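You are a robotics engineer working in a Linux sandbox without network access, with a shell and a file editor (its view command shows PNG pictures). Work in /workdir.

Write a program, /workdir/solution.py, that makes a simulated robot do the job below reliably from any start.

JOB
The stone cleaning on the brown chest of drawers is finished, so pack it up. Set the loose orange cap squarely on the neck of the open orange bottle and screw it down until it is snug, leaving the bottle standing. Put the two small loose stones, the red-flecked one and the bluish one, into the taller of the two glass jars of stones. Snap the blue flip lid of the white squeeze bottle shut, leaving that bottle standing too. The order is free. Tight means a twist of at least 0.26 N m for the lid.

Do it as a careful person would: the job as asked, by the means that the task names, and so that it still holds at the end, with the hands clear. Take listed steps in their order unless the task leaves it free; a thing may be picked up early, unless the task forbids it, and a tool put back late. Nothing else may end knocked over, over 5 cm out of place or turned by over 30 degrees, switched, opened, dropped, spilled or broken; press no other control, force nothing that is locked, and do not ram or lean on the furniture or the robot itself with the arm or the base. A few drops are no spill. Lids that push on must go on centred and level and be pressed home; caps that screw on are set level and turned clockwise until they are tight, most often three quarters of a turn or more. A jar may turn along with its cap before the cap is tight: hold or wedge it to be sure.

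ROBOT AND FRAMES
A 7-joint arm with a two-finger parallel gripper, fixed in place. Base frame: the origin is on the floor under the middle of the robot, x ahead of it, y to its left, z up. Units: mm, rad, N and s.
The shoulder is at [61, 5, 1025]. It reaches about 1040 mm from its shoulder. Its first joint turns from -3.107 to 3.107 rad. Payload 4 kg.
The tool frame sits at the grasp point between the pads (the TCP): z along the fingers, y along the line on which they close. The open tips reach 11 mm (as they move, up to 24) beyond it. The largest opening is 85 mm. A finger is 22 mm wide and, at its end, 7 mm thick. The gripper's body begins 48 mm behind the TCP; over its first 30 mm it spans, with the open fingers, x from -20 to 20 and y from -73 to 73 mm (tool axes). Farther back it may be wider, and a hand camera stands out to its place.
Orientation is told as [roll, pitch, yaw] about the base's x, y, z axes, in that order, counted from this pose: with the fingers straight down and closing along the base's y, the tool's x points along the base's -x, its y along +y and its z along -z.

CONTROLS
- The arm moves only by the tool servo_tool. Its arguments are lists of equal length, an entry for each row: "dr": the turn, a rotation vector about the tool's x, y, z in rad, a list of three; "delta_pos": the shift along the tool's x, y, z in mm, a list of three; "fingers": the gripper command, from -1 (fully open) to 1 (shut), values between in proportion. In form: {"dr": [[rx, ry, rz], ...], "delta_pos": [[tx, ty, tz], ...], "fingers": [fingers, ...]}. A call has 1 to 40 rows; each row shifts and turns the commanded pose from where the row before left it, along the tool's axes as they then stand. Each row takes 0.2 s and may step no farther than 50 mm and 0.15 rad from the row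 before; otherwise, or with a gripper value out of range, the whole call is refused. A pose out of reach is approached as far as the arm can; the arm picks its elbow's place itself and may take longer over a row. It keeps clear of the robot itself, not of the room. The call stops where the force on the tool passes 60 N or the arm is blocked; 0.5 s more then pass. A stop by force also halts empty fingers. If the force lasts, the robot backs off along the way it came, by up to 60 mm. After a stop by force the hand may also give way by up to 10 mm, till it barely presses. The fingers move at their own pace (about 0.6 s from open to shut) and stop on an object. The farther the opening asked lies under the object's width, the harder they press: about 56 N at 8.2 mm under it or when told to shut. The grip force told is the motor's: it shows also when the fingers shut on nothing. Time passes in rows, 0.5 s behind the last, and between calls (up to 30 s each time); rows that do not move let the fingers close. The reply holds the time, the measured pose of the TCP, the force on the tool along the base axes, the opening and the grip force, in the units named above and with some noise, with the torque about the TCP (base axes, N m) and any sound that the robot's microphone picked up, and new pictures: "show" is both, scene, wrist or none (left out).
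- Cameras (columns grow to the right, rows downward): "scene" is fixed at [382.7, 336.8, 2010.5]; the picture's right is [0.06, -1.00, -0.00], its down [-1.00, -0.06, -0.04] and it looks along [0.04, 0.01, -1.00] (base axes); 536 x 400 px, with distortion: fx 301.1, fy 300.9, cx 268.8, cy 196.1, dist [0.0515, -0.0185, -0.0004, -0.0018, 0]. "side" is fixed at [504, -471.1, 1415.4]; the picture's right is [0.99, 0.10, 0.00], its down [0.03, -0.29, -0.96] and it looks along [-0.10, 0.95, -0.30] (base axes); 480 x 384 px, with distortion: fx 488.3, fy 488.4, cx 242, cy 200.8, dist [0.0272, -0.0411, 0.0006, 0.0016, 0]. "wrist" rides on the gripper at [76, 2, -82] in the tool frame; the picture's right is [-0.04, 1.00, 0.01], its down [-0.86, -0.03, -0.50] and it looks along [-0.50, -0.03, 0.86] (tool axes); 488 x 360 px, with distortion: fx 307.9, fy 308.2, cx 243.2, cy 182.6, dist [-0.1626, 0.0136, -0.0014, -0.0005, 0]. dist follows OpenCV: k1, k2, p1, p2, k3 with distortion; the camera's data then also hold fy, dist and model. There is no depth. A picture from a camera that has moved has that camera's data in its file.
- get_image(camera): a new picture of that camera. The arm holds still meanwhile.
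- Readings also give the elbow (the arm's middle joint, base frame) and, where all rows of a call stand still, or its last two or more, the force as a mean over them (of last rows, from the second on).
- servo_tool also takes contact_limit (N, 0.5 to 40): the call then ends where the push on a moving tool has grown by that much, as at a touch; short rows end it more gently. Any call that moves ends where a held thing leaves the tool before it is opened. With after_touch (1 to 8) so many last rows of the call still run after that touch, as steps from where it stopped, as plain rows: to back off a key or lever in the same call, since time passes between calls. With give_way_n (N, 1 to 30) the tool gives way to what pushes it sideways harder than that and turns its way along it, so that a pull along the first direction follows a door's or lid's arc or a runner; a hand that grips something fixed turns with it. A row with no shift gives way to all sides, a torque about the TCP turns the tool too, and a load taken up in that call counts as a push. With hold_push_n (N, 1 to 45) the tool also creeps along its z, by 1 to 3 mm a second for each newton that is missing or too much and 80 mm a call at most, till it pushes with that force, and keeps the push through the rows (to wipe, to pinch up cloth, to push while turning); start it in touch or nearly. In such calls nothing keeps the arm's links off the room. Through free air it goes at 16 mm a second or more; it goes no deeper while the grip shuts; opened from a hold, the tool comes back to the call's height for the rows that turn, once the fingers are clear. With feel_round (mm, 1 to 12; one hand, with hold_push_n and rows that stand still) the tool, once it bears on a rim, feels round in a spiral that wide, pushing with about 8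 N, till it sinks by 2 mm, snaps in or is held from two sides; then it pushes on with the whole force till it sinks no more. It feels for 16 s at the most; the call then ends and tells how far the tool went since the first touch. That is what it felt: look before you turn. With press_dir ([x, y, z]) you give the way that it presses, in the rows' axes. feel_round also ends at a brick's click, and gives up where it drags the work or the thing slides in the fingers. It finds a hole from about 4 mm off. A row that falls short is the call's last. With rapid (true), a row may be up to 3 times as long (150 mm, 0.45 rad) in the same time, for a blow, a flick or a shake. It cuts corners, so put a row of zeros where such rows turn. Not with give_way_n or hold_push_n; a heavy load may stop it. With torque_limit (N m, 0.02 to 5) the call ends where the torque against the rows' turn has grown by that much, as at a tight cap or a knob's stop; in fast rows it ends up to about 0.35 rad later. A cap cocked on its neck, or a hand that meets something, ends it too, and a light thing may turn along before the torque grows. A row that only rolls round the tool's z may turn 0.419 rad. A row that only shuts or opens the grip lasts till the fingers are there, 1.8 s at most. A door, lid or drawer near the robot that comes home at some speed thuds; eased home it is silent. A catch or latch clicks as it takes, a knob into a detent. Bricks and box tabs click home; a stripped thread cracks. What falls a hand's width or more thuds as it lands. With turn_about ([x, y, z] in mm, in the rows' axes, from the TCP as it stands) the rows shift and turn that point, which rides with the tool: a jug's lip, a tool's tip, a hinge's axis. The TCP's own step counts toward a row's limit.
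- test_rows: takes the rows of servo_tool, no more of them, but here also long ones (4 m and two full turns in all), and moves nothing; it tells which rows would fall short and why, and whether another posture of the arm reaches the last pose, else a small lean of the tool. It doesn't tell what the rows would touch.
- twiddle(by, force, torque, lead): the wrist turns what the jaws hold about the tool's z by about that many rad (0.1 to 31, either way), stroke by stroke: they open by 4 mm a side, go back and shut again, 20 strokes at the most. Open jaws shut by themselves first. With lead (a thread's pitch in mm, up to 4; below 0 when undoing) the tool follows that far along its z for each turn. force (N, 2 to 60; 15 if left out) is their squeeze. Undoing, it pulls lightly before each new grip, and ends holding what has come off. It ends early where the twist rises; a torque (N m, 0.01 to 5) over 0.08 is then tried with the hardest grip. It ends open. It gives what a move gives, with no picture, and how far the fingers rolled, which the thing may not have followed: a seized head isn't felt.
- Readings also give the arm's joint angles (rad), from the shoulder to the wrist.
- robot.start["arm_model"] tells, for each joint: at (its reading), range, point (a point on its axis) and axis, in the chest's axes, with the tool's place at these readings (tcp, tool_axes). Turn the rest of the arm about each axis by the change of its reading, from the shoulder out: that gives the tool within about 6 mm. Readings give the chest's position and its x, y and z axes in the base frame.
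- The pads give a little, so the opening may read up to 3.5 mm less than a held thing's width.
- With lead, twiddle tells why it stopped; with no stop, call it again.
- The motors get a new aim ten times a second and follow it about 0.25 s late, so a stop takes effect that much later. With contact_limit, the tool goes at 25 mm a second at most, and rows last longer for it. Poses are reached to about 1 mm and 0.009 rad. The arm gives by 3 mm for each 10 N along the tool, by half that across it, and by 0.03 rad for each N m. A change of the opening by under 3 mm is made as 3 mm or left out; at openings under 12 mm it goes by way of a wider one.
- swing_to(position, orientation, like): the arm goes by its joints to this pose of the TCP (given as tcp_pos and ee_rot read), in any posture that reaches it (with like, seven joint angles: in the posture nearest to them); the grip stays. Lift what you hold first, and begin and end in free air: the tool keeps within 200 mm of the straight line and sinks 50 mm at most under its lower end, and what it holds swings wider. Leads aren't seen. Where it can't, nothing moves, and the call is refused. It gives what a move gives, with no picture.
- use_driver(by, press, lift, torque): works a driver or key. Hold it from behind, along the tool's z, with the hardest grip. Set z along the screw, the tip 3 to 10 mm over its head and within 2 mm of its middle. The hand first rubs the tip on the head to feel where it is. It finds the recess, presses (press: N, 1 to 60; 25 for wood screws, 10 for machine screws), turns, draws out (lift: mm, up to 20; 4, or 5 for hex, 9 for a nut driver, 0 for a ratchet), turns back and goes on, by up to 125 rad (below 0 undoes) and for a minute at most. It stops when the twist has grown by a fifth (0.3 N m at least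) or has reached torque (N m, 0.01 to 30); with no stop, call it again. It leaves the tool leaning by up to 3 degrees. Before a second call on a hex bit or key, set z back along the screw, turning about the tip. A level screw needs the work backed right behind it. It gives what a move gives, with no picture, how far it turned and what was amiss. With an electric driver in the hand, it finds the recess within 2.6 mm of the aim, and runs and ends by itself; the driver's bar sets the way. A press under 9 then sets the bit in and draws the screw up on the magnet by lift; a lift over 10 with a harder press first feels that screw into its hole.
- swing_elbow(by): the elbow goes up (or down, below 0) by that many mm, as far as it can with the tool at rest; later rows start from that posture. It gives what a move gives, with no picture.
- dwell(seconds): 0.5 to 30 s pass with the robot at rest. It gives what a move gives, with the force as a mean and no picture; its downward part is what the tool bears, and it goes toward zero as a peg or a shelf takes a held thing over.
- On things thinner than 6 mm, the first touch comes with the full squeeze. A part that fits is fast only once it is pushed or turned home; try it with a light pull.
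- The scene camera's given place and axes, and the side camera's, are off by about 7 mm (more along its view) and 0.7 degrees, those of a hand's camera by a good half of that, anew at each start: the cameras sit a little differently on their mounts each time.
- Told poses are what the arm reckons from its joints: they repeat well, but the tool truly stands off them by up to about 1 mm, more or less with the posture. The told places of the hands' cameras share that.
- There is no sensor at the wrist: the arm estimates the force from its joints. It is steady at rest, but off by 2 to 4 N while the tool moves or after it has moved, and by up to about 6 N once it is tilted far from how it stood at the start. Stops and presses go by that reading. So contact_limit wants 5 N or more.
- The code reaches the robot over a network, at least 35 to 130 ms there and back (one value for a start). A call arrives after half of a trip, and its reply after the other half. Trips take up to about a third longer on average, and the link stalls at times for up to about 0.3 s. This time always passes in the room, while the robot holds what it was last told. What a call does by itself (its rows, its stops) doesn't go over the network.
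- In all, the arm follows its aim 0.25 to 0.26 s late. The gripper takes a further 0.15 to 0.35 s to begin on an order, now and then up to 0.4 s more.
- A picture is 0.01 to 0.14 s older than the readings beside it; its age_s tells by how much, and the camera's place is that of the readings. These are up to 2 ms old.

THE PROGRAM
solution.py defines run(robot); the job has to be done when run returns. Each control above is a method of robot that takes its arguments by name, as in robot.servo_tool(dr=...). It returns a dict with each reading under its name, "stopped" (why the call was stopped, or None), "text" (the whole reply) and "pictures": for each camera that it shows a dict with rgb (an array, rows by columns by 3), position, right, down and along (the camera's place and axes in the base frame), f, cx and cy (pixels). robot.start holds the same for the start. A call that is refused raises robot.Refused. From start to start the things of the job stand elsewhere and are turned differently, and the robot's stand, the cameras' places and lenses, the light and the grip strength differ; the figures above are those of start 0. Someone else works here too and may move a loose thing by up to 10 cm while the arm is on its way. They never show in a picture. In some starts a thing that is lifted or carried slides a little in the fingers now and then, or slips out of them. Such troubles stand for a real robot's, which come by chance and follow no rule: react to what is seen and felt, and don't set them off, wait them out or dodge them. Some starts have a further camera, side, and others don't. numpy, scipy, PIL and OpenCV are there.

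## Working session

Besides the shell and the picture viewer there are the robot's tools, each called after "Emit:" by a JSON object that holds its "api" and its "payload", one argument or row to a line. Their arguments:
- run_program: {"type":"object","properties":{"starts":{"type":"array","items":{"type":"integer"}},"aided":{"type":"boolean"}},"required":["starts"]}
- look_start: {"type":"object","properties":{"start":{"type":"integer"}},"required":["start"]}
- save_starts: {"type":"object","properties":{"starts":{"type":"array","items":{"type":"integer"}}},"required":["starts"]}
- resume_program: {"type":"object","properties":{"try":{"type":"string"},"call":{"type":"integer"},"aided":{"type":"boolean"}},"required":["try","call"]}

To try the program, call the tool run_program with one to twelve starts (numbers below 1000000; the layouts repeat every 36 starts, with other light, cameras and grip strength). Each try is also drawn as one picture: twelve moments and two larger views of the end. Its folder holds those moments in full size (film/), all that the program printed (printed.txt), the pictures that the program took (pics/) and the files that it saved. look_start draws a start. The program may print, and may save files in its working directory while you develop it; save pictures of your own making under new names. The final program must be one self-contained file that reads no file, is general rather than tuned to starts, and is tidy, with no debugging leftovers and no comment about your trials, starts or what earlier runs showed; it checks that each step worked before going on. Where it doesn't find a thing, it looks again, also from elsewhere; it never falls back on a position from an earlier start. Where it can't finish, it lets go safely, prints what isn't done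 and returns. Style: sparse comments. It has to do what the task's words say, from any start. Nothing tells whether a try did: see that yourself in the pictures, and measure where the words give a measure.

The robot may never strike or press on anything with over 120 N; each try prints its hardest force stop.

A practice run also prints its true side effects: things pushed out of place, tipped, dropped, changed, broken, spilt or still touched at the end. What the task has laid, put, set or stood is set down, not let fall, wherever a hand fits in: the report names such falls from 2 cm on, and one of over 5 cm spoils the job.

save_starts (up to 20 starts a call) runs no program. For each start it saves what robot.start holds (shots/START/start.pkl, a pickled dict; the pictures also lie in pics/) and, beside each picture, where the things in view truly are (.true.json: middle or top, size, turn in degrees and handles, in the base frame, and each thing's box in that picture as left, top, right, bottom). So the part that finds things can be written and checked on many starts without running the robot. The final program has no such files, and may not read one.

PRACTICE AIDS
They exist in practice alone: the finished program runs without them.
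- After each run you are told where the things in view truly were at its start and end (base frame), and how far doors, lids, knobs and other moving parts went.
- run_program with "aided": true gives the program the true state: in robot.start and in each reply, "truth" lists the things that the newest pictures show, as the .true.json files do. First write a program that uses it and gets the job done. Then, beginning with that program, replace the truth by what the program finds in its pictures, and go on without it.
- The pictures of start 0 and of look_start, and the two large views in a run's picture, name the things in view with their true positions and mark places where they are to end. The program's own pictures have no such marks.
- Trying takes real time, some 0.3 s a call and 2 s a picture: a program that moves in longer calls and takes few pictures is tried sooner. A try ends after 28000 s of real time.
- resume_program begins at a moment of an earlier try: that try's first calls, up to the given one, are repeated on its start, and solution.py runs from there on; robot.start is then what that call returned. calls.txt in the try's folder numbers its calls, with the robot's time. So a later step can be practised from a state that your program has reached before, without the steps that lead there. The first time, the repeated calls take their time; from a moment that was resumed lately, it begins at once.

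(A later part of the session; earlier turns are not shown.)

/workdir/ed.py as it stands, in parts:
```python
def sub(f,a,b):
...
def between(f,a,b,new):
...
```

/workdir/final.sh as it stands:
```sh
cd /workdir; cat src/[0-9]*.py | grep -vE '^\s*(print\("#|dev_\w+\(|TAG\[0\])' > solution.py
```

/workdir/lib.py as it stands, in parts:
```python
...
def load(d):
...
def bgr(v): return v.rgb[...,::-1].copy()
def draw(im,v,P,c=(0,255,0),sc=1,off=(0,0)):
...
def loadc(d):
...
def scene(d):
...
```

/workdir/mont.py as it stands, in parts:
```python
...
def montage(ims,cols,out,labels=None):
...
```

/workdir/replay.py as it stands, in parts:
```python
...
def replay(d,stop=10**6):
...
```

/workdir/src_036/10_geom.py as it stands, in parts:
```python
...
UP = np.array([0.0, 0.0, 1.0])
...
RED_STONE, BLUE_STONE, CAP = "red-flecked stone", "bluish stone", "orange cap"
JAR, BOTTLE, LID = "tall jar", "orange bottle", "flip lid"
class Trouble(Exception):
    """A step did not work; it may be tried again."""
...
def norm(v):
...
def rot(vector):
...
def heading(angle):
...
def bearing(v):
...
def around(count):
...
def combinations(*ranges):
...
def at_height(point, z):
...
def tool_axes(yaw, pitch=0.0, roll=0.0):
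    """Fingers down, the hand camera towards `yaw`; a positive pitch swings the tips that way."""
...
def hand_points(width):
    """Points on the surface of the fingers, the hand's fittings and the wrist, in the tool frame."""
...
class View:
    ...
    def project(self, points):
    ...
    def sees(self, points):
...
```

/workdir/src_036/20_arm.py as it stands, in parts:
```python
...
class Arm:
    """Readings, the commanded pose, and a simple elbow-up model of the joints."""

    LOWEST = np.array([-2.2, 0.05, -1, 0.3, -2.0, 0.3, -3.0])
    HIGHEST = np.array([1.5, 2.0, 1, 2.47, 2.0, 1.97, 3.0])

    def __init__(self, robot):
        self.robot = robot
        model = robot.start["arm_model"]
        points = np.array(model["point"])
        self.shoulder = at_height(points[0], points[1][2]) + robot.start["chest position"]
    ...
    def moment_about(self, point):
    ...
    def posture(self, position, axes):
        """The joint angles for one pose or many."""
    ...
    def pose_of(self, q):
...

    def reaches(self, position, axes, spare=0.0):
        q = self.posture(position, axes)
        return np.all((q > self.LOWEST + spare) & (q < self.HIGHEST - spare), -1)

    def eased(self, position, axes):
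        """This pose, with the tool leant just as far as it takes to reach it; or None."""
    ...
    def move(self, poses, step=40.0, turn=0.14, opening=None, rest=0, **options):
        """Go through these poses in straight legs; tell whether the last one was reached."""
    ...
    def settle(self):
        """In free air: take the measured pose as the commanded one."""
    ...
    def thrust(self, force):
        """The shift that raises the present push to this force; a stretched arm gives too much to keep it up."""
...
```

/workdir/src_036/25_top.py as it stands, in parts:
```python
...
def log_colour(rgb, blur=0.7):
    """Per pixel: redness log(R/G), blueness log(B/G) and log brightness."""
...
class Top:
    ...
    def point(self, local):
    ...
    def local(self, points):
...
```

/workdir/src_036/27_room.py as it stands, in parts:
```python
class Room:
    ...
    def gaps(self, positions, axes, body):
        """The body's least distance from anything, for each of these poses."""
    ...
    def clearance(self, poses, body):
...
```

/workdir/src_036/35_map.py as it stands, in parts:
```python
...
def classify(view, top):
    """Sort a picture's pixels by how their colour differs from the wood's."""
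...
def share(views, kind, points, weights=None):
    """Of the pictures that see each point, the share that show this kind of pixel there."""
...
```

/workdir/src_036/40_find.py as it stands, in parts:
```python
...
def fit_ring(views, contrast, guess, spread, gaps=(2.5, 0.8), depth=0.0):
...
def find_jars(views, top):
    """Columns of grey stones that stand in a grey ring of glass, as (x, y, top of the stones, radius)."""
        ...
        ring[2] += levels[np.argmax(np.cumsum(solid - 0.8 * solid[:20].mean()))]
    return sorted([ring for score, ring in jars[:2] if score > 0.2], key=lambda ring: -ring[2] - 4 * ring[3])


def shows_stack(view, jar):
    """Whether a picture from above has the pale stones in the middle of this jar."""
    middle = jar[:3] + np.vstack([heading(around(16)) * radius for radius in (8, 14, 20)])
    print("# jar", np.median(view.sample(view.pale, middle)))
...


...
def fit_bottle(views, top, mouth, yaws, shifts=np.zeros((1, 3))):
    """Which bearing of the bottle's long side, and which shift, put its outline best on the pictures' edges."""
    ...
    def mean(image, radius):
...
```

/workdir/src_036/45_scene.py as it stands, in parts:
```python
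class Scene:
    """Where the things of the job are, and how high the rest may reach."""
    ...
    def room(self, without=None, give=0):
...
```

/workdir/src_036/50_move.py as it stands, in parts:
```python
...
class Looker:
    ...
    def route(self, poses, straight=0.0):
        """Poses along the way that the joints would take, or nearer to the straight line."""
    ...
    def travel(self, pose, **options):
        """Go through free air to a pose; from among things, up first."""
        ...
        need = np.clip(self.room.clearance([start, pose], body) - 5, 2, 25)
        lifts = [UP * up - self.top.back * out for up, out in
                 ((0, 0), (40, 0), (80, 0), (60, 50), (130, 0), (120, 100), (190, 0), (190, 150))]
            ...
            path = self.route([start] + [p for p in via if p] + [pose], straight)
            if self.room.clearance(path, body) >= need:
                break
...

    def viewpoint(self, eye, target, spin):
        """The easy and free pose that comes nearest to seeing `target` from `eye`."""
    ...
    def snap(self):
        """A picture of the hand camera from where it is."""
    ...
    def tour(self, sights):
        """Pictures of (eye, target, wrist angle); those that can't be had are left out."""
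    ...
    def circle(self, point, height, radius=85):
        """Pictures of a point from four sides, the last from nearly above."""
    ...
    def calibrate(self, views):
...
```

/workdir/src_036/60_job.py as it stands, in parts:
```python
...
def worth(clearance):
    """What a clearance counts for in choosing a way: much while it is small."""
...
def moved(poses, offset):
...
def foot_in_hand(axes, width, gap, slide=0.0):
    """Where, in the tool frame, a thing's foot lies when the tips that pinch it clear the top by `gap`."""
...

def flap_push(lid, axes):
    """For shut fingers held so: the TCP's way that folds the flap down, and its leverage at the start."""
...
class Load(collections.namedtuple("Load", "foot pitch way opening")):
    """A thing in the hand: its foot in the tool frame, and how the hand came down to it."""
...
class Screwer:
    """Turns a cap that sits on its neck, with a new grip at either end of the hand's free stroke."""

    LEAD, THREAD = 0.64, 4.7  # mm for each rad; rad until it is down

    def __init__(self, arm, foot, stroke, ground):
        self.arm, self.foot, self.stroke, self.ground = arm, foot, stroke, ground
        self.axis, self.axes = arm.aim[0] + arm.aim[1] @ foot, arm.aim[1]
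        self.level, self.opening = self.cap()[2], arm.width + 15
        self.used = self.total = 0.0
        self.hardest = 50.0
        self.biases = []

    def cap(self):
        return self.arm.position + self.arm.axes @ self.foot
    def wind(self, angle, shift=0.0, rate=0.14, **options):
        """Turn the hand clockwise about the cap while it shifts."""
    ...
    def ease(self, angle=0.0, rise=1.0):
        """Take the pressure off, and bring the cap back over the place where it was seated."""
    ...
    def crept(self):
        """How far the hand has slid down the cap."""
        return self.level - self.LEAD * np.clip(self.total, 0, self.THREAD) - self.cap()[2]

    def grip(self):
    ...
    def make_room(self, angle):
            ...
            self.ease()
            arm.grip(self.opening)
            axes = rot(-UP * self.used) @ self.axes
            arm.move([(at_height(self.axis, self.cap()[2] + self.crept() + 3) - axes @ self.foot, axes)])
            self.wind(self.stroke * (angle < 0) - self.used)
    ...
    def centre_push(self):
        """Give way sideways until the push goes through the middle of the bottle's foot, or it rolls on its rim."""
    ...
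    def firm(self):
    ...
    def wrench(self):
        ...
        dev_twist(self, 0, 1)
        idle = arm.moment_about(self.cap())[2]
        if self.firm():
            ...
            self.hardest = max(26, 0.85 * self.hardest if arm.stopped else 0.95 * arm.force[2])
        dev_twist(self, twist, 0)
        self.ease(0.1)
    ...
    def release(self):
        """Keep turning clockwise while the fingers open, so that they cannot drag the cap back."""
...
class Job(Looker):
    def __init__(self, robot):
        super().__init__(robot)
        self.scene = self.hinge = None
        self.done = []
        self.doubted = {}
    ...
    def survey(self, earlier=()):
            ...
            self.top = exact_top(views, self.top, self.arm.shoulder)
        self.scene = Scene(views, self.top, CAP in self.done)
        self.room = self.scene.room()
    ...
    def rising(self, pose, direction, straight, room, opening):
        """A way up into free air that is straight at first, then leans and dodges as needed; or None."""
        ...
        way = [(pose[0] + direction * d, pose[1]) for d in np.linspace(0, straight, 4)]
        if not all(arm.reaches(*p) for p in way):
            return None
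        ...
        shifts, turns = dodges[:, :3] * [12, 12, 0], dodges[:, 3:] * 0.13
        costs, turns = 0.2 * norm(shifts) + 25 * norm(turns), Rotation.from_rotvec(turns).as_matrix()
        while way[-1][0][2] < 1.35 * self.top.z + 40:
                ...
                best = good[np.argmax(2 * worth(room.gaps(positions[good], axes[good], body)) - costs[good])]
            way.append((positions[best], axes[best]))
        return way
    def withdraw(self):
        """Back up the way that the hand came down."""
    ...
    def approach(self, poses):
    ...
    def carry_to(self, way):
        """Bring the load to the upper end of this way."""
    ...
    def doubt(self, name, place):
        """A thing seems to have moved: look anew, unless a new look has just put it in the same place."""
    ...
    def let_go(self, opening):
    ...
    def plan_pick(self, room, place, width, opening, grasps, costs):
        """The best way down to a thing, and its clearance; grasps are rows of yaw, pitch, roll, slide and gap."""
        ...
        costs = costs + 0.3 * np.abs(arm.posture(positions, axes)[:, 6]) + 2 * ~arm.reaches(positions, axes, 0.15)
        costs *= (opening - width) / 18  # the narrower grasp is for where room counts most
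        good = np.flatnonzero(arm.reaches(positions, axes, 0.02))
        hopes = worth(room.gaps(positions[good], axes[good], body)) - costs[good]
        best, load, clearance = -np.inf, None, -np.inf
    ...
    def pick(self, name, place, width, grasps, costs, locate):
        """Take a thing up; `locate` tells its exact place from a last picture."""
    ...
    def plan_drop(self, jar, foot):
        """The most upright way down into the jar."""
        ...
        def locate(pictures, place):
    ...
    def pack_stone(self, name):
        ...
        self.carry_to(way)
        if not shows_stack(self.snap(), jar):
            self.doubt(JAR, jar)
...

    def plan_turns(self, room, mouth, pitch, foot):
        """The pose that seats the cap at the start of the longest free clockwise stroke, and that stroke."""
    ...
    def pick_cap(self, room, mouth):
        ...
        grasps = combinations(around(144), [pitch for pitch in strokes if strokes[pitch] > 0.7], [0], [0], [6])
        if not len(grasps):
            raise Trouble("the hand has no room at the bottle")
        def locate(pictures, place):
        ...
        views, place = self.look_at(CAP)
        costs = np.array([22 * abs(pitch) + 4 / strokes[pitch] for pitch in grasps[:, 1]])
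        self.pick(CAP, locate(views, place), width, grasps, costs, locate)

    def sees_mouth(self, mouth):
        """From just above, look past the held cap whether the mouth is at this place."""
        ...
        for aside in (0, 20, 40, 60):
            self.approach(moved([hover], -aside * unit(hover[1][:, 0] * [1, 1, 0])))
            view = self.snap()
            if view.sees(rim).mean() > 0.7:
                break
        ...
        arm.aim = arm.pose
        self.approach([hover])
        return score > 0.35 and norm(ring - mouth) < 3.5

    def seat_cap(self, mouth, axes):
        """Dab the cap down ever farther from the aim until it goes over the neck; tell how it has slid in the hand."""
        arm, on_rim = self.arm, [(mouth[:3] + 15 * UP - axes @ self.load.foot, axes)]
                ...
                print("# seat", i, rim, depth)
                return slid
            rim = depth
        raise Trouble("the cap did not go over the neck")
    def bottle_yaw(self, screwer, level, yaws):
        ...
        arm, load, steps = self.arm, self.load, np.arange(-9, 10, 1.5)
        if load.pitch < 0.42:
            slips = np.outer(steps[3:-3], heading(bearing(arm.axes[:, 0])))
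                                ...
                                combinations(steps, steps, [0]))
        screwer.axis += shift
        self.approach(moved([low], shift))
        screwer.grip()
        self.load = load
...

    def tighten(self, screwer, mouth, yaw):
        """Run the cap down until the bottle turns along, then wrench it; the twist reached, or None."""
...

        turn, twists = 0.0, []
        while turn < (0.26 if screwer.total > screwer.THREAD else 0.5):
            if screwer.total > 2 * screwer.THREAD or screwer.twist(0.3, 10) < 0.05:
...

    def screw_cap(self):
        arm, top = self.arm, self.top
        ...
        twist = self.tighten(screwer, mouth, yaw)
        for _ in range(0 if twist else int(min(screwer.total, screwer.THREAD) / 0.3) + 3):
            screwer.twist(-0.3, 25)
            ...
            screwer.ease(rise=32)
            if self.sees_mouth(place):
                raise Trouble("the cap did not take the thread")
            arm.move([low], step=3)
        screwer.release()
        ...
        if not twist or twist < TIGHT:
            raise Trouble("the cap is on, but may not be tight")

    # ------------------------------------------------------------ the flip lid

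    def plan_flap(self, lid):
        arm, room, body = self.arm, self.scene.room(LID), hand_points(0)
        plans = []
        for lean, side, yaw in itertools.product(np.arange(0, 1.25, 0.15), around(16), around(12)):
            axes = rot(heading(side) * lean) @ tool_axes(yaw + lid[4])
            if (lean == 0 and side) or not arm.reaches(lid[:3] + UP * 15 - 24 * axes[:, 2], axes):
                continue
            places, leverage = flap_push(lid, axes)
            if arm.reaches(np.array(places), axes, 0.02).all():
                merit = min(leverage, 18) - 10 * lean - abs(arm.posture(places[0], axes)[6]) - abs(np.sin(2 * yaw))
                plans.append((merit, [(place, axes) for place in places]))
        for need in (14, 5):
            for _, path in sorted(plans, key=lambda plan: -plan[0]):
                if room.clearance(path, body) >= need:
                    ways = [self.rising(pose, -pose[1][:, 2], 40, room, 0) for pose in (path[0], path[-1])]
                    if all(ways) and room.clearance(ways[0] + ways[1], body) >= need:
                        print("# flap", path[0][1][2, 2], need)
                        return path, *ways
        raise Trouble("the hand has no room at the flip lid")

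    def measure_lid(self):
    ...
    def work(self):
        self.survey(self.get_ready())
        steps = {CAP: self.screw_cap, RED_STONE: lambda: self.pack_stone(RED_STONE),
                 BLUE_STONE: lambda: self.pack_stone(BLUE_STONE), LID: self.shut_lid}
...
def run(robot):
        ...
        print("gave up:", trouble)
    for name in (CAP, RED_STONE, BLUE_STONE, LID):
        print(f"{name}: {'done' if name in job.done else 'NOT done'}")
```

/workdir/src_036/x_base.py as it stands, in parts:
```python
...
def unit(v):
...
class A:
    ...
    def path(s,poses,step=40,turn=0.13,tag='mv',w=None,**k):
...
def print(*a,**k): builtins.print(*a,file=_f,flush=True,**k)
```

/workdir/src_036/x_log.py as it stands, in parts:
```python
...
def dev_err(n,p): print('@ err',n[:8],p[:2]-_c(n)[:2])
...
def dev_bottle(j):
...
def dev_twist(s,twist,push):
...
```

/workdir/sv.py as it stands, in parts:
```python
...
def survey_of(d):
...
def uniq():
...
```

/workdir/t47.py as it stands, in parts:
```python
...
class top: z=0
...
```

```bash
cd /workdir
cat > t90.py <<'E'
from replay import *
lib.print=lambda *a:None
ims=[]; o=lib.shows_stack
def f(v,jar):
    im=bgr(v); im[~v.usable]//=2
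    draw(im,v,jar[:3] + np.vstack([heading(around(60)) * r for r in (8,20)])); draw(im,v,at_height(jar,728+4.13*jar[3])+heading(around(200))*jar[3],(0,0,255))
    ims.append(im); print(jar,np.median(log_colour(v.rgb)-v.tint,(0,1))*100); montage(ims,3,'v.png'); return o(v,jar)
lib.shows_stack=f
lib.Job.shut_lid=lambda s:(_ for _ in ()).throw(End)
replay('runs/037_start26')
E
(python3 t90.py & python3 grab.py 037_start29 look_at 3 k29; wait)
cat > t91.py <<'E'
from replay import *
np.set_printoptions(precision=2)
j,A,T=pickle.load(open('cache/k29.pkl','rb')); arm=j.arm; place=j.scene.small[A[0]]; body=hand_points(85)
print(arm.position,arm.posture(*arm.pose),j.room.clearance([arm.pose],body))
for side in (-70,40):
    p=j.viewpoint(place + j.top.along * side + UP * 0.5 * j.top.z, place, 0); print(p[0],p[1][:,2],arm.posture(*p),j.room.clearance([p],body))
    print([round(float(j.room.clearance([x],body))) for x in j.route([arm.pose,p])])
E
python3 t91.py; python3 t21.py 037_start29 blu 0 6
```

```text
at 557 [3]
[474.  322.1 964.2  51.7] [ 26.3 -26.4 461.2]
[475.6 321.  910.2  53. ] [ 26.3 -26.4 459.7]
[475.6 321.  910.2  53. ] [ 25.8 -25.5 461.5]
[ 413.  -445.3 1223.6] [-0.88  0.64  0.    0.38  0.04  1.96 -0.12] 70.04218
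[ 333.34  -76.8  1119.13] [-0.45 -0.48 -0.76] [ 0.17  0.27  0.    1.55  0.43  1.9  -2.12] 44.34904
[67, 44, 27, 14, 4, -2, -2, 0, 15, -1, -2, 15, 36, 43, 40, 40, 44]
[ 242.32 -259.05 1124.2 ] [ 0.2   0.42 -0.88] [-1.27  0.23  0.    1.46 -0.33  1.81  1.9 ] 78.99647
[90, 84, 75, 68, 65, 66, 72, 84, 95, 104, 92, 79]
560 servo 1 {} [ 413.  -445.3 1223.6] [ 1. -0.  1.] [-0.93  0.64 -0.19  0.38  0.18  1.96 -0.16] 85.2 joints allow a turn about the tool's z of: [2.967, -3.316]
561 servo 26 {} [ 333.7  -76.3 1119.3] [ 0. -1. -0.] [ 0.04  0.28 -0.17  1.54  0.45  1.92 -2.17] 85.2 joints allow a turn about the tool's z of: [0.873, -5.411]
562 servo 1 {'show': 'wrist'} [ 334.   -76.6 1119.4] [-0. -1. -0.] [ 0.04  0.28 -0.17  1.54  0.45  1.92 -2.17] 85.2 joints allow a turn about the tool's z of: [0.873, -5.411]
563 servo 1 {} [ 334.   -76.6 1119.5] [-0. -1. -0.] [ 0.04  0.28 -0.17  1.54  0.45  1.92 -2.17] 85.2 joints allow a turn about the tool's z of: [0.873, -5.411]
564 servo 1 {} [ 334.   -76.6 1119.5] [-0. -1. -1.] [ 0.04  0.28 -0.17  1.54  0.45  1.92 -2.17] 85.2 joints allow a turn about the tool's z of: [0.873, -5.411]
565 servo 31 {} [ 194.9 -812.7 1234.6] [ 1.  1. -1.] [-1.51  0.83  0.23  0.35 -0.65  1.19  0.19] 85.2 joints allow a turn about the tool's z of: [3.316, -2.967]
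```

View /workdir/v.png

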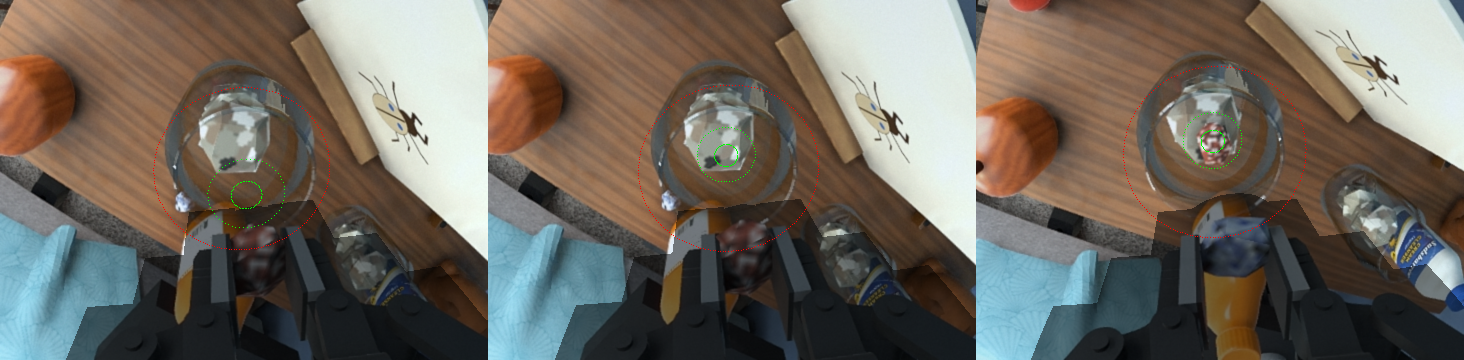

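```bash
cd /workdir && cat sv.py; sed -n 1,40p t70.py; ls runs | cut -d_ -f1 | uniq -c | tr '\n' ' '; du -sh runs cache; df -h . | tail -1
```

```text
from lib import *
import lib,io,contextlib
def survey_of(d):
    f='/workdir/cache/SV'+d.split('/')[-1]
    if not os.path.exists(f):
        arm,V,S,T=loadc(d)
        if 'tall jar' not in T: pickle.dump(None,open(f,'wb')); return None
        z0=T['tall jar']['foot_top_z'][0]; top=rough_top(S[0],arm.shoulder)
        top=Top(S[0].on_level(S[0].project(top.grid(10.).reshape(-1,3)),z0),z0,arm.shoulder)
        sv=[v for v in V[1:] if v.tag in ('','first','survey')]
        T=sv[-1].T
        for v in sv: v.T=None
        raw=pickle.dumps(sv)
        for v in sv: classify(v,top)
        top=exact_top(sv,top,arm.shoulder)
        pickle.dump((pickle.loads(raw),top,T),open(f,'wb'))
    r=pickle.load(open(f,'rb'))
    if r:
        for v in r[0]: classify(v,r[1])
    return r
def uniq():
    D={}
    for d in runs('010')+runs('011')+runs('019')+runs('02')+runs('03')+runs('04'):
        if os.path.exists(d+'/log.pkl'): D[int(d.split('start')[-1])]=d
    return [D[k] for k in sorted(D)]
from sv import *
lib.print=lambda *a:None
for d in uniq():
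    r=survey_of(d)
    if not r: continue
    views,top,T=r
    grid = top.grid(4.0, -10)
    column = np.mean([share(views, "orange", grid + UP * top.z * h) for h in (0.19, 0.22, 0.25, 0.27)], 0); M=[]
    for place, filled in peaks(cv2.GaussianBlur(column, (0, 0), 3), grid, 3, 60):
        ring, score = fit_ring(views, hollow, np.array([*place[:2], 1.29 * top.z, 0.0213 * top.z]), [14, 14, 20, 3], (4.0, 2.0))
        M.append((score*filled,norm((ring[:3]-T['cleaner bottle']['centre'])[:2])>6))
    grid = top.grid(6.0, -20)[:, :, None] + UP * np.arange(0.2, 0.31, 0.01)[:, None] * top.z
    blue = share(views, "blue", grid)
    blue = ndimage.gaussian_filter(blue, (1.5, 1.5, 1)) - ndimage.gaussian_filter(blue, (9, 9, 1))
    P=peaks(blue,grid,2,80); b=max([m[0] for m in M if m[1]],default=0)
    if b>.2 or P[1][1]>.3: print(d[23:],'%.2f %.2f'%(max(M)[0],b),[(top.local(p).round(),round(float(s),2)) for p,s in P],top.half.round())
      1 002       1 003       1 004       1 005       2 006       2 007      12 010      12 011       1 012       1 013       2 014       2 015       2 016       8 017       5 018       6 019       5 020       7 021       4 022       6 023       7 024       6 025       6 026       3 027       7 030       4 031       2 032       6 033       8 034      10 035      10 036       2 037 7.8G	runs
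2.4G	cache
/dev/vda        252G   12G   70G  15% /
```

```bash
cd /workdir && cat > allsv.py <<'E'
"""every survey (also the later ones) of logged runs, by replaying the order of calls: 11 snaps in a row at overview height"""
from sv import *
def surveys(d):
    f='cache/AS'+d.split('/')[-1]
    if not os.path.exists(f):
        out=[]; r=survey_of(d)
        if r:
            arm,V,S,T=loadc(d); top=r[1]; run=[]; targets=np.array([0.65,0.3,-0.05,-0.4,-0.75,-0.95,-0.65,-0.35,-0.05,0.25,0.6])*.85*top.half[0]
            P=top.point(np.c_[targets,0*targets,0*targets])
            for i in range(17,len(V)-10):
                if all(abs(v.project(p)[0]-v.centre[0])<25 and abs(v.project(p)[1]-v.centre[1])<110 for v,p in zip(V[i:i+11],P)):
                    for v in V[i:i+11]: v.T=None
                    out.append(V[i:i+11])
        pickle.dump(out,open(f,'wb'))
    r=survey_of(d)
    if not r: return []
    out=pickle.load(open(f,'rb'))
    for vs in out:
        for v in vs: classify(v,r[1])
    return [r]+[(vs,r[1],r[2]) for vs in out]
E
cat > t92.py <<'E'
from allsv import *
lib.print=lambda *a:None
R=[]
for d in uniq()[int(sys.argv[1])::2]:
    for k,(views,top,T) in enumerate(surveys(d)):
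        for jar in find_jars(views,top):
            n=min(('tall jar','short jar'),key=lambda n:norm((jar[:3]-T[n]['centre'])[:2]))
            levels=np.arange(40,240,3.)
            solid = share(views, "grey", at_height(jar,top.z+4) + heading(around(16)) * 14 + UP * levels[:, None, None]).mean(1)
            R.append((d[14:],k,n,top.z,jar,np.array(T[n]['centre']),T[n]['size'],solid))
pickle.dump(R,open('cache/jars'+sys.argv[1],'wb'))
E
(timeout 570 python3 t92.py 0 & timeout 570 python3 t92.py 1; wait)
cat > t93.py <<'E'
from lib import *
R=pickle.load(open('cache/jars0','rb'))+pickle.load(open('cache/jars1','rb'))
for n in('tall jar','short jar'):
    A=np.array([[r[4][2]-r[3],r[4][3],r[6][2],r[3]] for r in R if r[2]==n]); print(n,len(A))
    for name,x in(('h/size',100*A[:,0]/A[:,2]),('r/size',100*A[:,1]/A[:,2]),('r/z',1000*A[:,1]/A[:,3]),('h/r',10*A[:,0]/A[:,1])): print(name,np.percentile(x,[0,5,50,95,100]))
D={}
for r in R: D.setdefault(r[:2],{})[r[2]]=r[4]
X=np.array([v['tall jar']-v['short jar'] for v in D.values() if len(v)==2])[:,2:]
print(len(D),len(X),np.sort(X,0)[:6].T)
E
python3 t93.py
```

```text
tall jar 87
h/size [ 64.1  73.   80.6  88.2 112. ]
r/size [23.7 23.9 24.3 24.7 24.8]
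r/z [69.2 70.  71.5 73.1 73.5]
h/r [26.7 29.6 33.3 35.9 45.6]
short jar 86
h/size [68.3 72.1 76.2 80.3 87.7]
r/size [28.  28.8 29.3 29.8 30.1]
r/z [59.9 60.9 62.3 63.6 64.5]
h/r [23.3 24.7 26.  27.4 29.5]
87 86 [[18.  30.  30.  39.  39.  42. ]
 [ 5.4  5.6  5.7  5.7  5.9  6. ]]
```

```bash
cd /workdir && cat ed.py && cat > t91.py <<'E'
from replay import *
np.set_printoptions(precision=2)
j,A,T=pickle.load(open('cache/k29.pkl','rb')); arm=j.arm; place=j.scene.small[A[0]]; body=hand_points(85)
start=j.viewpoint(place + j.top.along * -70 + UP * 0.5 * j.top.z, place, 0); arm.joints=arm.posture(*start)
pose=j.viewpoint(place + j.top.along * 40 + UP * 0.5 * j.top.z, place, 0); print(pose[0],arm.posture(*pose),j.room.clearance([pose],body))
for up,out in ((0, 0), (40, 0), (80, 0), (60, 50), (130, 0), (120, 100), (190, 0), (190, 150),(40,-60),(80,-100)):
    lift=UP*up-j.top.back*out
    via = [arm.eased(position + lift, axes) for position, axes in (start, pose) if lift.any()]
    print(up,out,[p is not None for p in via],[round(float(j.room.clearance(j.route([start] + [p for p in via if p] + [pose], s),body))) for s in(0,1)])
E
python3 t91.py
```

```text
def sub(f,a,b):
    import glob; f=glob.glob('/workdir/src/'+f+'*')[0]
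    s=open(f).read(); assert a in s,(f,a); open(f,'w').write(s.replace(a,b))
def between(f,a,b,new):
    import glob; f=glob.glob('/workdir/src/'+f+'*')[0]
    s=open(f).read(); i=s.index(a); j=s.index(b,i) if b else len(s); open(f,'w').write(s[:i]+new+s[j:])
[ 285.04 -219.41 1137.34] [-0.64  0.25  0.    1.35  0.15  1.9  -1.74] 31.985931
0 0 [] [-2, -2]
40 0 [True, True] [-2, 0]
80 0 [True, True] [12, 21]
60 50 [False, True] [-2, -2]
130 0 [False, False] [-2, -2]
120 100 [False, False] [-2, -2]
190 0 [False, False] [-2, -2]
190 150 [False, False] [-2, -2]
40 -60 [True, True] [23, 19]
80 -100 [True, True] [24, 29]
```

```bash
cd /workdir && cat > e.py <<'E'
from ed import *
sub('20','''    HIGHEST = np.array([1.5, 2.0, 1, 2.47, 2.0, 1.97, 3.0])
''','''    HIGHEST = np.array([1.5, 2.0, 1, 2.47, 2.0, 1.97, 3.0])
    CRAMPED = LOWEST - [0, 0.17, 0, 0, 0, 0.24, 0], HIGHEST + [0, 0, 0, 0.045, 0, 0, 0]  # for close to the robot
''')
sub('20','''    def reaches(self, position, axes, spare=0.0):
        q = self.posture(position, axes)
        return np.all((q > self.LOWEST + spare) & (q < self.HIGHEST - spare), -1)
''','''    def reaches(self, position, axes, spare=0.0, limits=(LOWEST, HIGHEST)):
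        q = self.posture(position, axes)
        return np.all((q > limits[0] + spare) & (q < limits[1] - spare), -1)

    def strain(self, position, axes):
        """How far the joints are out of their easy range."""
        q = self.posture(position, axes)
        return norm(q - np.clip(q, self.LOWEST, self.HIGHEST))
''')
sub('40','-ring[2] - 4 * ring[3]','-ring[2] - 15 * ring[3]')
sub('40','''def shows_stack(view, jar):''','''def shows_stack(view, top, jar):''')
sub('40','''    middle = jar[:3] + np.vstack([heading(around(16)) * radius for radius in (8, 14, 20)])''',
'''    middle = at_height(jar, top.z + 2.9 * jar[3]) + np.vstack([heading(around(16)) * r for r in (8, 14, 20)])''')
sub('60','shows_stack(self.snap(), jar)','shows_stack(self.snap(), self.top, jar)')
between('50','        lifts = [UP','            via =','''        lifts = [UP * up - self.top.back * out for up, out in ((0, 0), (40, 0), (80, 0), (60, 50), (130, 0),
                 (120, 100), (190, 0), (190, 150), (40, -60), (80, -100))]
        for least, lift, straight in itertools.product((need, min(need, 10)), lifts, (0.0, 1.0)):
''')
sub('50','if self.room.clearance(path, body) >= need:','if self.room.clearance(path, body) >= least:')

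sub('60','''        if not all(arm.reaches(*p) for p in way):''','''        if not all(arm.reaches(*p, 0, arm.CRAMPED) for p in way):''')
between('60','        costs, turns = 0.2','            way.append((pos','''        efforts, turns = 0.2 * norm(shifts) + 25 * norm(turns), Rotation.from_rotvec(turns).as_matrix()
        while way[-1][0][2] < 1.35 * self.top.z + 40:
            positions, axes = way[-1][0] + shifts + UP * 20, turns @ way[-1][1]
            smooth = np.abs(arm.posture(positions, axes) - arm.posture(*way[-1])).max(1) < 0.6
            good = np.flatnonzero(arm.reaches(positions, axes, 0, arm.CRAMPED) & smooth)
            if not len(good):
                return None
            costs = efforts + 40 * np.sqrt(arm.strain(positions, axes))
            best = good[np.argmin(costs[good])]
            if room.clearance([(positions[best], axes[best])], body) < 22:
                best = good[np.argmax(2 * worth(room.gaps(positions[good], axes[good], body)) - costs[good])]
''')
sub('60','''        costs *= (opening - width) / 18  # the narrower grasp is for where room counts most
        good = np.flatnonzero(arm.reaches(positions, axes, 0.02))
''','''        costs += 25 * (arm.strain(positions, axes) + arm.strain(positions + 36 * UP, axes))
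        costs *= (opening - width) / 18  # the narrower grasp is for where room counts most
        good = np.flatnonzero(arm.reaches(positions, axes, 0.02, arm.CRAMPED))
''')

# --- Screwer
between('60','    LEAD, THREAD =','    def cap(self)','''    LEAD, THREAD = 0.64, 4.7  # mm for each rad; rad until it is down

    def __init__(self, arm, seat, foot, stroke, ground, total):
        """`seat` is the cap's foot before any turn, `total` how far it has been turned already."""
        self.arm, self.foot, self.stroke, self.ground, self.total = arm, foot, stroke, ground, total
        self.axis, self.axes, self.opening = seat.copy(), arm.aim[1], arm.opening
        self.used = 0.0
        self.hardest = 50.0
        self.biases = []

''')
sub('60','return self.level - self.LEAD','return self.axis[2] - self.LEAD')
sub('60','''            arm.grip(self.opening)
            axes = rot(-UP * self.used)''','''            arm.grip(self.opening)
            arm.aim = arm.pose
            axes = rot(-UP * self.used)''')
between('60','        idle = arm.moment_about','        dev_twist(self, twist, 0)','''        idle, pushed = arm.moment_about(self.cap())[2], arm.force[2]
        if self.firm():
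            self.wind(0.3, rate=0.11)
        dev_twist(self, 0, 1)
        if self.firm():
            twist = arm.moment_about(self.cap())[2] - idle
            if arm.force[2] < self.hardest - 12:
                self.centre_push()
                self.wind(0.12, arm.thrust(self.hardest))
                pushed = self.hardest
                dev_twist(self, 0, 1)
        if twist is None or self.crept() > 3:
            self.hardest = max(26, 0.85 * (self.hardest if arm.stopped else pushed), 0.95 * arm.force[2])
''')

between('60','    def plan_turns(','        if not len(grasps):','''    def free_arcs(self, room, mouth, pitch, foot, detour):
        """Poses that hold the cap on the neck, clockwise round it, and how far the hand can go on from each.

        Each leaves room for a detour, given towards the camera's side and up."""
        arm, body, yaws = self.arm, hand_points(60), -around(48)
        poses = [(mouth[:3] - 2 * UP - axes @ foot, axes) for axes in tool_axes(yaws, pitch)]
        good = []
        for yaw, (position, axes) in zip(yaws, poses):
            stops = position + [0 * UP, 36 * UP, detour[0] * heading(yaw) + detour[1] * UP]
            good.append(bool(arm.reaches(position, axes, 0.03) and arm.reaches(stops, axes).all()
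                             and room.clearance([(stop, axes) for stop in stops], body) >= 12))
        return poses, np.array([(good[i:] + good[:i] + [False]).index(False) - 1 for i in range(48)]) * yaws[1] * -1

    def plan_seat(self, room, mouth, pitch, foot):
        """The poses from which the cap can be set on the neck."""
        poses, arcs = self.free_arcs(room, mouth, pitch, foot, (-np.interp(pitch, [0, 0.6], [20, 60]), 36))
        return [pose for pose, arc in zip(poses, np.roll(arcs, 1)) if arc > 0.2]

    def plan_turns(self, room, mouth):
        """An upright grip on the seated cap, at the start of a long free stroke; and that stroke."""
        width, plans = cap_width(mouth), []
        for pitch in CAP_PITCHES:
            foot = foot_in_hand(tool_axes(0, pitch), width, 6)
            back = 60 * np.array([-np.sin(pitch), np.cos(pitch)]) * (pitch > BLIND_PITCH)
            poses, arcs = self.free_arcs(room, mouth, pitch, foot, back)
            if arcs.max() > 0.7:
                plans.append((22 * abs(pitch) + 4 / arcs.max(), pitch, foot, poses[arcs.argmax()], arcs.max()))
        for _, pitch, foot, pose, stroke in sorted(plans, key=lambda plan: plan[0]):
            way = self.rising(pose, UP, 36, room, round(width) + 15)
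            if way and room.clearance(way, hand_points(60)) > 5:
                print("# turns", pitch, stroke)
                return Load(foot, pitch, way, round(width) + 15), stroke
        raise Trouble("the hand has no room at the bottle")

    def pick_cap(self, room, mouth):
        """Take the cap with a lean of the tool that also brings it onto the bottle."""
        width, height = cap_width(mouth), 1.45 * mouth[3]
        pitches = [pitch for pitch in CAP_PITCHES
                   if self.plan_seat(room, mouth, pitch, foot_in_hand(tool_axes(0, pitch), width, 6))]
        grasps = combinations(around(144), pitches, [0], [0], [6])
''')
sub('60','''        costs = np.array([22 * abs(pitch) + 4 / strokes[pitch] for pitch in grasps[:, 1]])
        self.pick(CAP, locate(views, place), width, grasps, costs, locate)''','''        self.pick(CAP, locate(views, place), width, grasps, 22 * np.abs(grasps[:, 1]), locate)''')
sub('60','''            self.approach(moved([hover], -aside * unit(hover[1][:, 0] * [1, 1, 0])))
            view = self.snap()
            if view.sees(rim).mean() > 0.7:''','''            arrived = arm.move(moved([hover], -aside * unit(hover[1][:, 0] * [1, 1, 0])), step=20, contact_limit=9)
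            view = self.snap()
            if not arrived or view.sees(rim).mean() > 0.7:''')
sub('60','until it goes over the neck; tell how it has slid in the hand.','until it goes over the neck.')
sub('60','                return slid\n','                return\n')
sub('60','if load.pitch < 0.42:','if load.pitch < BLIND_PITCH:')
sub('60','''        screwer.axis += shift
''','''        screwer.axis += shift
        arm.aim = arm.pose
''')
sub('60','def tighten(self, screwer, mouth, yaw):','def tighten(self, screwer, mouth, yaw, turn):')
sub('60','        turn, twists = 0.0, []\n','        twists = []\n')
between('60','    def screw_cap(self)','        for _ in range(0 if twist','''    def set_cap(self, mouth):
        room = self.scene.room(BOTTLE)
        self.pick_cap(room, mouth)
        load = self.load
        poses = sorted(self.plan_seat(room, mouth, load.pitch, load.foot),
                       key=lambda pose: -np.sum(pose[1] * load.way[0][1]) + abs(self.arm.posture(*pose)[6]))
        way = next(filter(None, (self.rising(pose, UP, 36, room, load.opening) for pose in poses)), None)
        if not way:
            raise Trouble("the hand has no room at the bottle")
        self.carry_to(way)
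        self.approach(way[:2:-1])
        if not self.sees_mouth(mouth):
            self.doubt(BOTTLE, mouth)
        self.seat_cap(mouth, way[0][1])
        self.let_go(self.arm.width + 15)
        self.capped, self.screwer = True, None
        self.withdraw()
        dev_bottle(self)

    def screw_down(self, mouth, yaw, turn):
        """Tighten the seated cap; the bottle, now turned by `turn` from this yaw, is turned back to it."""
        arm, room = self.arm, self.scene.room(BOTTLE)
        load, stroke = self.plan_turns(room, mouth)
        arm.grip(load.opening)
        self.travel(load.way[-1])
        self.way_out = load.way
        self.approach(load.way[:2:-1])
        arm.settle()
        self.approach(load.way[:1])
        screwer = self.screwer = Screwer(arm, mouth[:3] - 2 * UP, load.foot, stroke, self.top.z,
                                         self.screwer.total if self.screwer else 0.0)
        screwer.grip()
        self.load = load
        twist = self.tighten(screwer, mouth, yaw, turn)
''')
sub('60','''            if self.sees_mouth(place):
''','''            if self.sees_mouth(place):
                self.capped = False
''')
sub('60','''            raise Trouble("the cap is on, but may not be tight")
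''','''            raise Trouble("the cap is on, but may not be tight")

    def cap_bottle(self):
        if self.scene.mouth is None:
            raise Trouble("the orange bottle was not found")
        views = self.circle(self.scene.mouth[:3], 200)
        if self.capped:
            (mouth, yaw), steps = self.bottle, np.arange(-12, 13, 1.5)
            mouth[:2] = self.scene.mouth[:2]
            now, shift = fit_bottle(views, self.top, mouth, yaw + np.arange(-1.5, 1.5, 0.04),
                                    combinations(steps, steps, [0]))
            mouth[:3] += shift
            dev_err(BOTTLE, mouth)
        else:
            self.calibrate(views)
            mouth, score = fit_ring(views, hollow, self.scene.mouth, [5, 5, 12, 2])
            print("# mouth", score); dev_err(BOTTLE, mouth)
            if score < 0.45:
                raise Trouble("the bottle's open mouth was not found")
            now = yaw = fit_bottle(views, self.top, mouth, np.arange(-0.2, 3.4, 0.02))[0]
            self.bottle = mouth, yaw
            self.set_cap(mouth)
        self.screw_down(mouth, yaw, yaw - now)
''')
sub('60','CAP: self.screw_cap','CAP: self.cap_bottle')
sub('60','''        self.scene = self.hinge = None
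''','''        self.scene = self.hinge = self.bottle = self.screwer = None
        self.capped = False
''')
sub('60','Scene(views, self.top, CAP in self.done)','Scene(views, self.top, self.capped)')
sub('60','''def flap_push(''','''def cap_width(mouth):
    return 2 * mouth[3] + 6.5


def flap_push(''')
sub('10','''RED_STONE, BLUE''','''CAP_PITCHES = np.arange(-12, 17) * 0.05
BLIND_PITCH = 0.42  # beyond it, a held cap hides the bottle from the hand camera
RED_STONE, BLUE''')
sub('60','''        return poses, np.array([(good[i:] + good[:i] + [False]).index(False) - 1 for i in range(48)]) * yaws[1] * -1''',
'''        runs = np.array([(good[i:] + good[:i] + [False]).index(False) for i in range(48)])
        return poses, (runs - 1) * 2 * np.pi / 48''')
E
python3 e.py && cat caponly.sh && grep -n "def recover" -A26 src/60_job.py
```

```text
cd /workdir; sh build.sh; sed -i 's/for name in 2 \* list(steps):/for name in [CAP]:/' solution.py
701:    def recover(self):
702-        """After a trouble, bring the hand into free air and set down what it holds."""
703-        arm = self.arm
704-        for _ in range(4):
705-            try:
706-                arm.settle()
707-                if not arm.holding:
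708-                    self.load = None
709-                if not self.way_out and self.room.clearance([arm.pose], hand_points(round(arm.width))) < 20:
710-                    self.way_out = self.rising(arm.pose, UP, 5, self.room, round(arm.width)) or []
711-                self.withdraw()
712-                if self.load:
713-                    self.survey()
714-                    self.put_down()
715-                return
716-            except (Trouble, self.robot.Refused) as trouble:
717-                print("while backing off:", trouble)
718-        if self.load:
719-            above = arm.aim
720-            arm.shift((self.top.z - arm.position[2]) * UP, step=5, contact_limit=5)
721-            self.let_go(self.load.opening)
722-            arm.move([above], contact_limit=9)
723-        raise Trouble("the hand does not get free")
724-
725-    def attempt(self, name, step):
726-        """Try a step a few times, looking anew after each failure; the hand ends empty."""
727-        for _ in range(3):
```

```bash
cd /workdir && cat > e.py <<'E'
from ed import *
between('60','''        screwer.grip()
        self.load = load
        twist = self.tighten''','''        dev_bottle(self)
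        if not twist or''','''        try:
            screwer.grip()
            self.load = load
            twist = self.tighten(screwer, mouth, yaw, turn)
            if not twist and self.comes_off(screwer, mouth):
                self.capped = False
                raise Trouble("the cap did not take the thread")
        finally:
            self.way_out = self.rising(arm.pose, UP, 36, room, load.opening) or moved([arm.pose], 36 * UP)
            if self.capped:
                screwer.release()
                self.let_go(load.opening)
        self.withdraw()
''')
sub('60','''    def set_cap(self''','''    def comes_off(self, screwer, mouth):
        """Undo a cap that did not get tight and lift it; if the bottle comes along, set it down again."""
        for _ in range(int(min(screwer.total, screwer.THREAD) / 0.3) + 3):
            screwer.twist(-0.3, 25)
        low, place = self.arm.pose, np.r_[screwer.cap()[:2], mouth[2:]]
        screwer.ease(rise=32)
        if self.sees_mouth(place):
            return True
        self.arm.move([low], step=3)
        return False

    def set_cap(self''')
sub('60','''        self.approach([hover])
''','''        arm.move([hover], step=20, contact_limit=9)
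''')
E
python3 e.py && sh final.sh && python3 unused.py
cat > t94.py <<'E'
# robot's place against the chest, and places of job things, in all layouts seen
from sv import *
R={}
for d in uniq():
    l=int(d.split('start')[-1])%36
    if l in R: continue
    r=survey_of(d)
    if not r: continue
    views,top,T=r; sh=np.array([60,0,1025.])
    R[l]=d; print(l,top.local(sh).round(),int(np.degrees(bearing(top.back))),[int(norm((np.array(T[n]['centre'])-sh)[:2])) for n in('cleaner bottle','lid','jasper stone','sodalite stone','tall jar','cream cleanser')])
pickle.dump(R,open('cache/layouts','wb'))
E
python3 t94.py
```

```text
undefined set()
0 [-497. -465.  181.] 93 [441, 613, 338, 428, 574, 820]
1 [-584. -423.  271.] 86 [551, 747, 417, 382, 596, 859]
2 [ 261. -443.  171.] -40 [484, 373, 665, 578, 645, 407]
3 [-526. -430.  270.] 96 [547, 696, 293, 412, 556, 799]
4 [ 304. -428.  163.] -3 [717, 446, 583, 726, 665, 409]
5 [ 210. -415.  265.] -6 [466, 313, 563, 675, 587, 380]
6 [-518. -440.  262.] 88 [519, 639, 452, 458, 572, 812]
7 [ 210. -390.  279.] 6 [423, 289, 551, 580, 559, 358]
8 [-576. -448.  269.] 86 [576, 676, 462, 484, 609, 866]
9 [ 151. -392.  258.] -1 [416, 271, 381, 553, 506, 359]
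10 [-523. -443.  276.] 86 [578, 730, 435, 469, 594, 814]
11 [-641. -363.  253.] -4 [713, 706, 601, 471, 595, 848]
12 [-523. -461.  261.] 95 [581, 728, 472, 566, 593, 824]
13 [-259. -392.  273.] 0 [325, 470, 291, 513, 409, 566]
14 [-546. -445.  283.] 83 [566, 721, 408, 467, 595, 836]
15 [ -29. -502.  152.] -3 [364, 425, 336, 739, 541, 516]
16 [-489. -436.  198.] 46 [543, 670, 371, 483, 540, 797]
17 [-559. -369.  252.] -3 [544, 728, 458, 246, 548, 816]
18 [-588. -452.  287.] 91 [644, 711, 475, 567, 605, 872]
19 [ 276. -379.  184.] 0 [473, 299, 665, 584, 590, 350]
26 [ 129. -399.  298.] 2 [328, 291, 450, 402, 526, 369]
29 [-605. -376.  163.] -4 [611, 730, 505, 245, 588, 878]
```

```bash
cd /workdir && cat > t95.py <<'E'
# planners on real maps with the robot put elsewhere
from sv import *
from replay import *
lib.print=lambda *a:None
R=pickle.load(open('cache/layouts','rb')); part,seed=map(int,sys.argv[1:3])
def move(s,poses,opening=None,**k):
    if opening is not None: s.opening=s.width=opening
    if len(poses): s.aim=s.pose=poses[-1]; s.position,s.axes=s.pose; s.joints=s.posture(*s.pose)
    return True
lib.Arm.move=move; lib.Job.snap=lambda s:None
def setup(l,seed):
    d=R[l]; views,top,T=survey_of(d); f='cache/SC%d'%l
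    if not os.path.exists(f):
        S=Scene(views,top); arm=load(d)[0]; arm.robot=arm.reply=None; pickle.dump(({k:v for k,v in S.__dict__.items() if k!='views'},arm),open(f,'wb'))
    S=Scene.__new__(Scene); S.__dict__,arm=pickle.load(open(f,'rb')); S.views=views
    rng=np.random.default_rng([l,seed]); P=np.array([T[n]['centre'] for n in('cleaner bottle','lid','jasper stone','sodalite stone','tall jar','cream cleanser')])
    for _ in range(999):
        sh=at_height(top.point([rng.uniform(-650,330),rng.uniform(-470,-355),0]),1025); D=norm((P-sh)[:,:2])
        if D.min()>235 and D[:5].max()<750 and D[5]<885 and D[4]<680: break
    old=arm.shoulder; arm.shoulder=sh; lib.MAST=np.array([-68.,177])+(sh-old)[:2]
    j=Job.__new__(Job); j.__dict__.update(arm=arm,top=top,scene=S,load=None,doubted={},way_out=[])
    C={}; oc=S.clutter
    def cl(g):
        if 'h' not in C: C['h']=oc(g)
        return C['h'].copy()
    S.clutter=cl; j.room=S.room(); arm.stopped=None; arm.width=85
    arm.move([arm.pose_of(np.array([bearing(top.centre-sh),.4,0,1.,0,1.6,0]))])
    return j,T,D
def trial(l,seed):
    j,T,D=setup(l,seed); S,arm,top=j.scene,j.arm,j.top; out=[]
    def pick(name,width,grasps,costs):
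        place=S.small[name]; arm.grip(85)
        j.tour([(place + top.along * side + UP * 0.5 * top.z, place, 0) for side in (-70, 40)])
        for spare, give, need in ((18, 0, 9), (9, 0, 1.5), (9, 1, 1.5), (9, 2, 1.5), (9, 3, -1.5)):
            load, c = j.plan_pick(S.room(name, give), place, width, width + spare, grasps, costs)
            if c > need: break
        else: raise Trouble('no room')
        out.append('%s p%.2f g%d c%d'%(name[:3],load.pitch,give,c)); arm.grip(load.opening); j.travel(load.way[-1]); arm.grip(round(width)); return load
    def cap():
        m=S.mouth; j.circle(m[:3],200); room=S.room(BOTTLE); w=cap_width(m)
        ps=[p for p in CAP_PITCHES if j.plan_seat(room,m,p,foot_in_hand(tool_axes(0,p),w,6))]
        if not ps: raise Trouble('no seat')
        g=combinations(around(144),ps,[0],[0],[6]); load=pick(CAP,w,g,22*abs(g[:,1]))
        poses = sorted(j.plan_seat(room, m, load.pitch, load.foot),key=lambda pose: -np.sum(pose[1] * load.way[0][1]) + abs(arm.posture(*pose)[6]))
        way = next(filter(None, (j.rising(pose, UP, 36, room, load.opening) for pose in poses)), None)
        if not way: raise Trouble('no seat way')
        j.travel(way[-1]); load,stroke=j.plan_turns(room,m); j.travel(load.way[-1]); out.append('turn p%.2f s%.1f'%(load.pitch,stroke))
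    def stone(name):
        g = combinations(around(72), np.arange(-8, 13) * 0.08, np.arange(-3, 4) * 0.05, [-4, 0, 4], [3]); g[:, 4] -= 12 * np.abs(g[:, 2])
        load=pick(name,round(.039*top.z),g,np.abs(g) @ [0, 12, 28, 0.6, 0]); j.travel(j.plan_drop(S.jars[0],load.foot)[-1])
    def lid():
        arm.grip(85); j.circle(S.lid,230); b=T['cream cleanser']; f=T['cream cleanser flip lid']
        L=np.array([*b['centre'][:2],b['foot_top_z'][1],19,np.radians(b['yaw']+90),np.radians(f['now'])]); j.travel(j.plan_flap(L)[1][-1])
    for n,f in(('cap',cap),('red',lambda:stone(RED_STONE)),('blue',lambda:stone(BLUE_STONE)),('lid',lid)):
        try: f()
        except Trouble as e: out.append('FAIL %s: %s'%(n,e))
    print(l,seed,D.round().astype(int),'|'.join(out),flush=True)
if __name__=='__main__':
    for s in range(seed,seed+int(sys.argv[3])):
        for l in sorted(R)[part::2]: trial(l,s)
E
(timeout 3000 python3 t95.py 0 0 4 > o0.txt 2>&1 & timeout 3000 python3 t95.py 1 0 4 > o1.txt 2>&1; wait); cat o0.txt o1.txt | wc -l; grep -h -A3 Traceb o0.txt o1.txt; grep -h FAIL o0.txt o1.txt; tail -2 o0.txt
```

```text
Still running in the background as job /tmp/bash_jobs.1000/010f2561013e (pid 14045).
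```

```bash
cd /workdir && cat /tmp/bash_jobs.1000/010f2561013e/stdout | cut -c1-230; cat o0.txt o1.txt | grep -o "turn p[-0-9.]* s[0-9.]*" | sort | uniq -c | awk '{printf "%s:%s%s ",$1,$3,$4}'
```

```text
73
0 0 [304 304 460 420 497 463] FAIL cap: no seat|FAIL red: no room|FAIL blue: no room
6 0 [283 346 340 458 464 503] ora p-0.20 g0 c27|turn p-0.20 s1.0|red p0.40 g0 c4|FAIL blue: no room
10 0 [503 372 556 584 630 427] FAIL cap: no seat|FAIL red: too few pictures|FAIL blue: too few pictures
14 0 [382 330 506 509 562 398] FAIL cap: no seat|FAIL red: no room|FAIL blue: no room
0 1 [456 333 656 582 604 371] FAIL cap: no seat|FAIL red: too few pictures|FAIL blue: too few pictures
6 1 [248 304 319 444 437 459] ora p-0.35 g0 c32|turn p-0.35 s0.8|red p0.48 g0 c2|FAIL blue: no room
12 1 [297 345 334 374 485 445] ora p-0.35 g0 c19|turn p-0.45 s0.8|FAIL red: no room|FAIL blue: no room
16 1 [449 412 553 496 656 427] ora p-0.15 g0 c24|turn p-0.15 s1.8|red p0.64 g0 c13|FAIL blue: no room
18 1 [252 255 347 283 395 416] ora p-0.40 g0 c24|turn p-0.35 s1.0|FAIL red: no room|FAIL blue: no room
15 0 [244 290 252 649 452 379] FAIL cap: too few pictures|red p-0.16 g0 c29|blu p-0.24 g0 c4
3 2 [371 352 679 498 594 422] FAIL cap: no seat|FAIL red: too few pictures|FAIL blue: no room
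29 2 [254 327 308 388 391 453] FAIL cap: no seat|red p-0.48 g0 c21|blu p-0.08 g0 c19
1 3 [435 336 533 592 570 425] FAIL cap: no seat|FAIL red: no room|FAIL blue: too few pictures
29 3 [254 315 325 420 404 435] FAIL cap: no seat|red p-0.48 g0 c22|blu p-0.08 g0 c19
10 2 [438 583 299 339 470 668] ora p-0.25 g0 c19|turn p0.00 s5.9|red p0.00 g0 c24|blu p0.00 g0 c17
12 2 [377 484 337 414 498 586] ora p0.00 g0 c12|turn p0.00 s5.8|red p0.16 g0 c29|blu p0.08 g0 c7
2:p-0.05s2.6 1:p-0.10s1.8 1:p-0.10s2.1 1:p-0.10s2.4 1:p-0.15s1.8 1:p-0.15s2.0 1:p-0.20s0.8 1:p-0.20s1.0 1:p-0.20s1.8 1:p-0.25s1.6 1:p-0.30s1.2 1:p-0.30s1.7 1:p-0.35s0.8 1:p-0.35s1.0 1:p-0.40s1.4 1:p-0.45s0.8 1:p0.00s2.6 1:p0.00s2.7 1:p0.00s2.9 22:p0.00s5.8 19:p0.00s5.9 1:p0.10s2.2 1:p0.45s1.3 1:p0.50s0.9 
```

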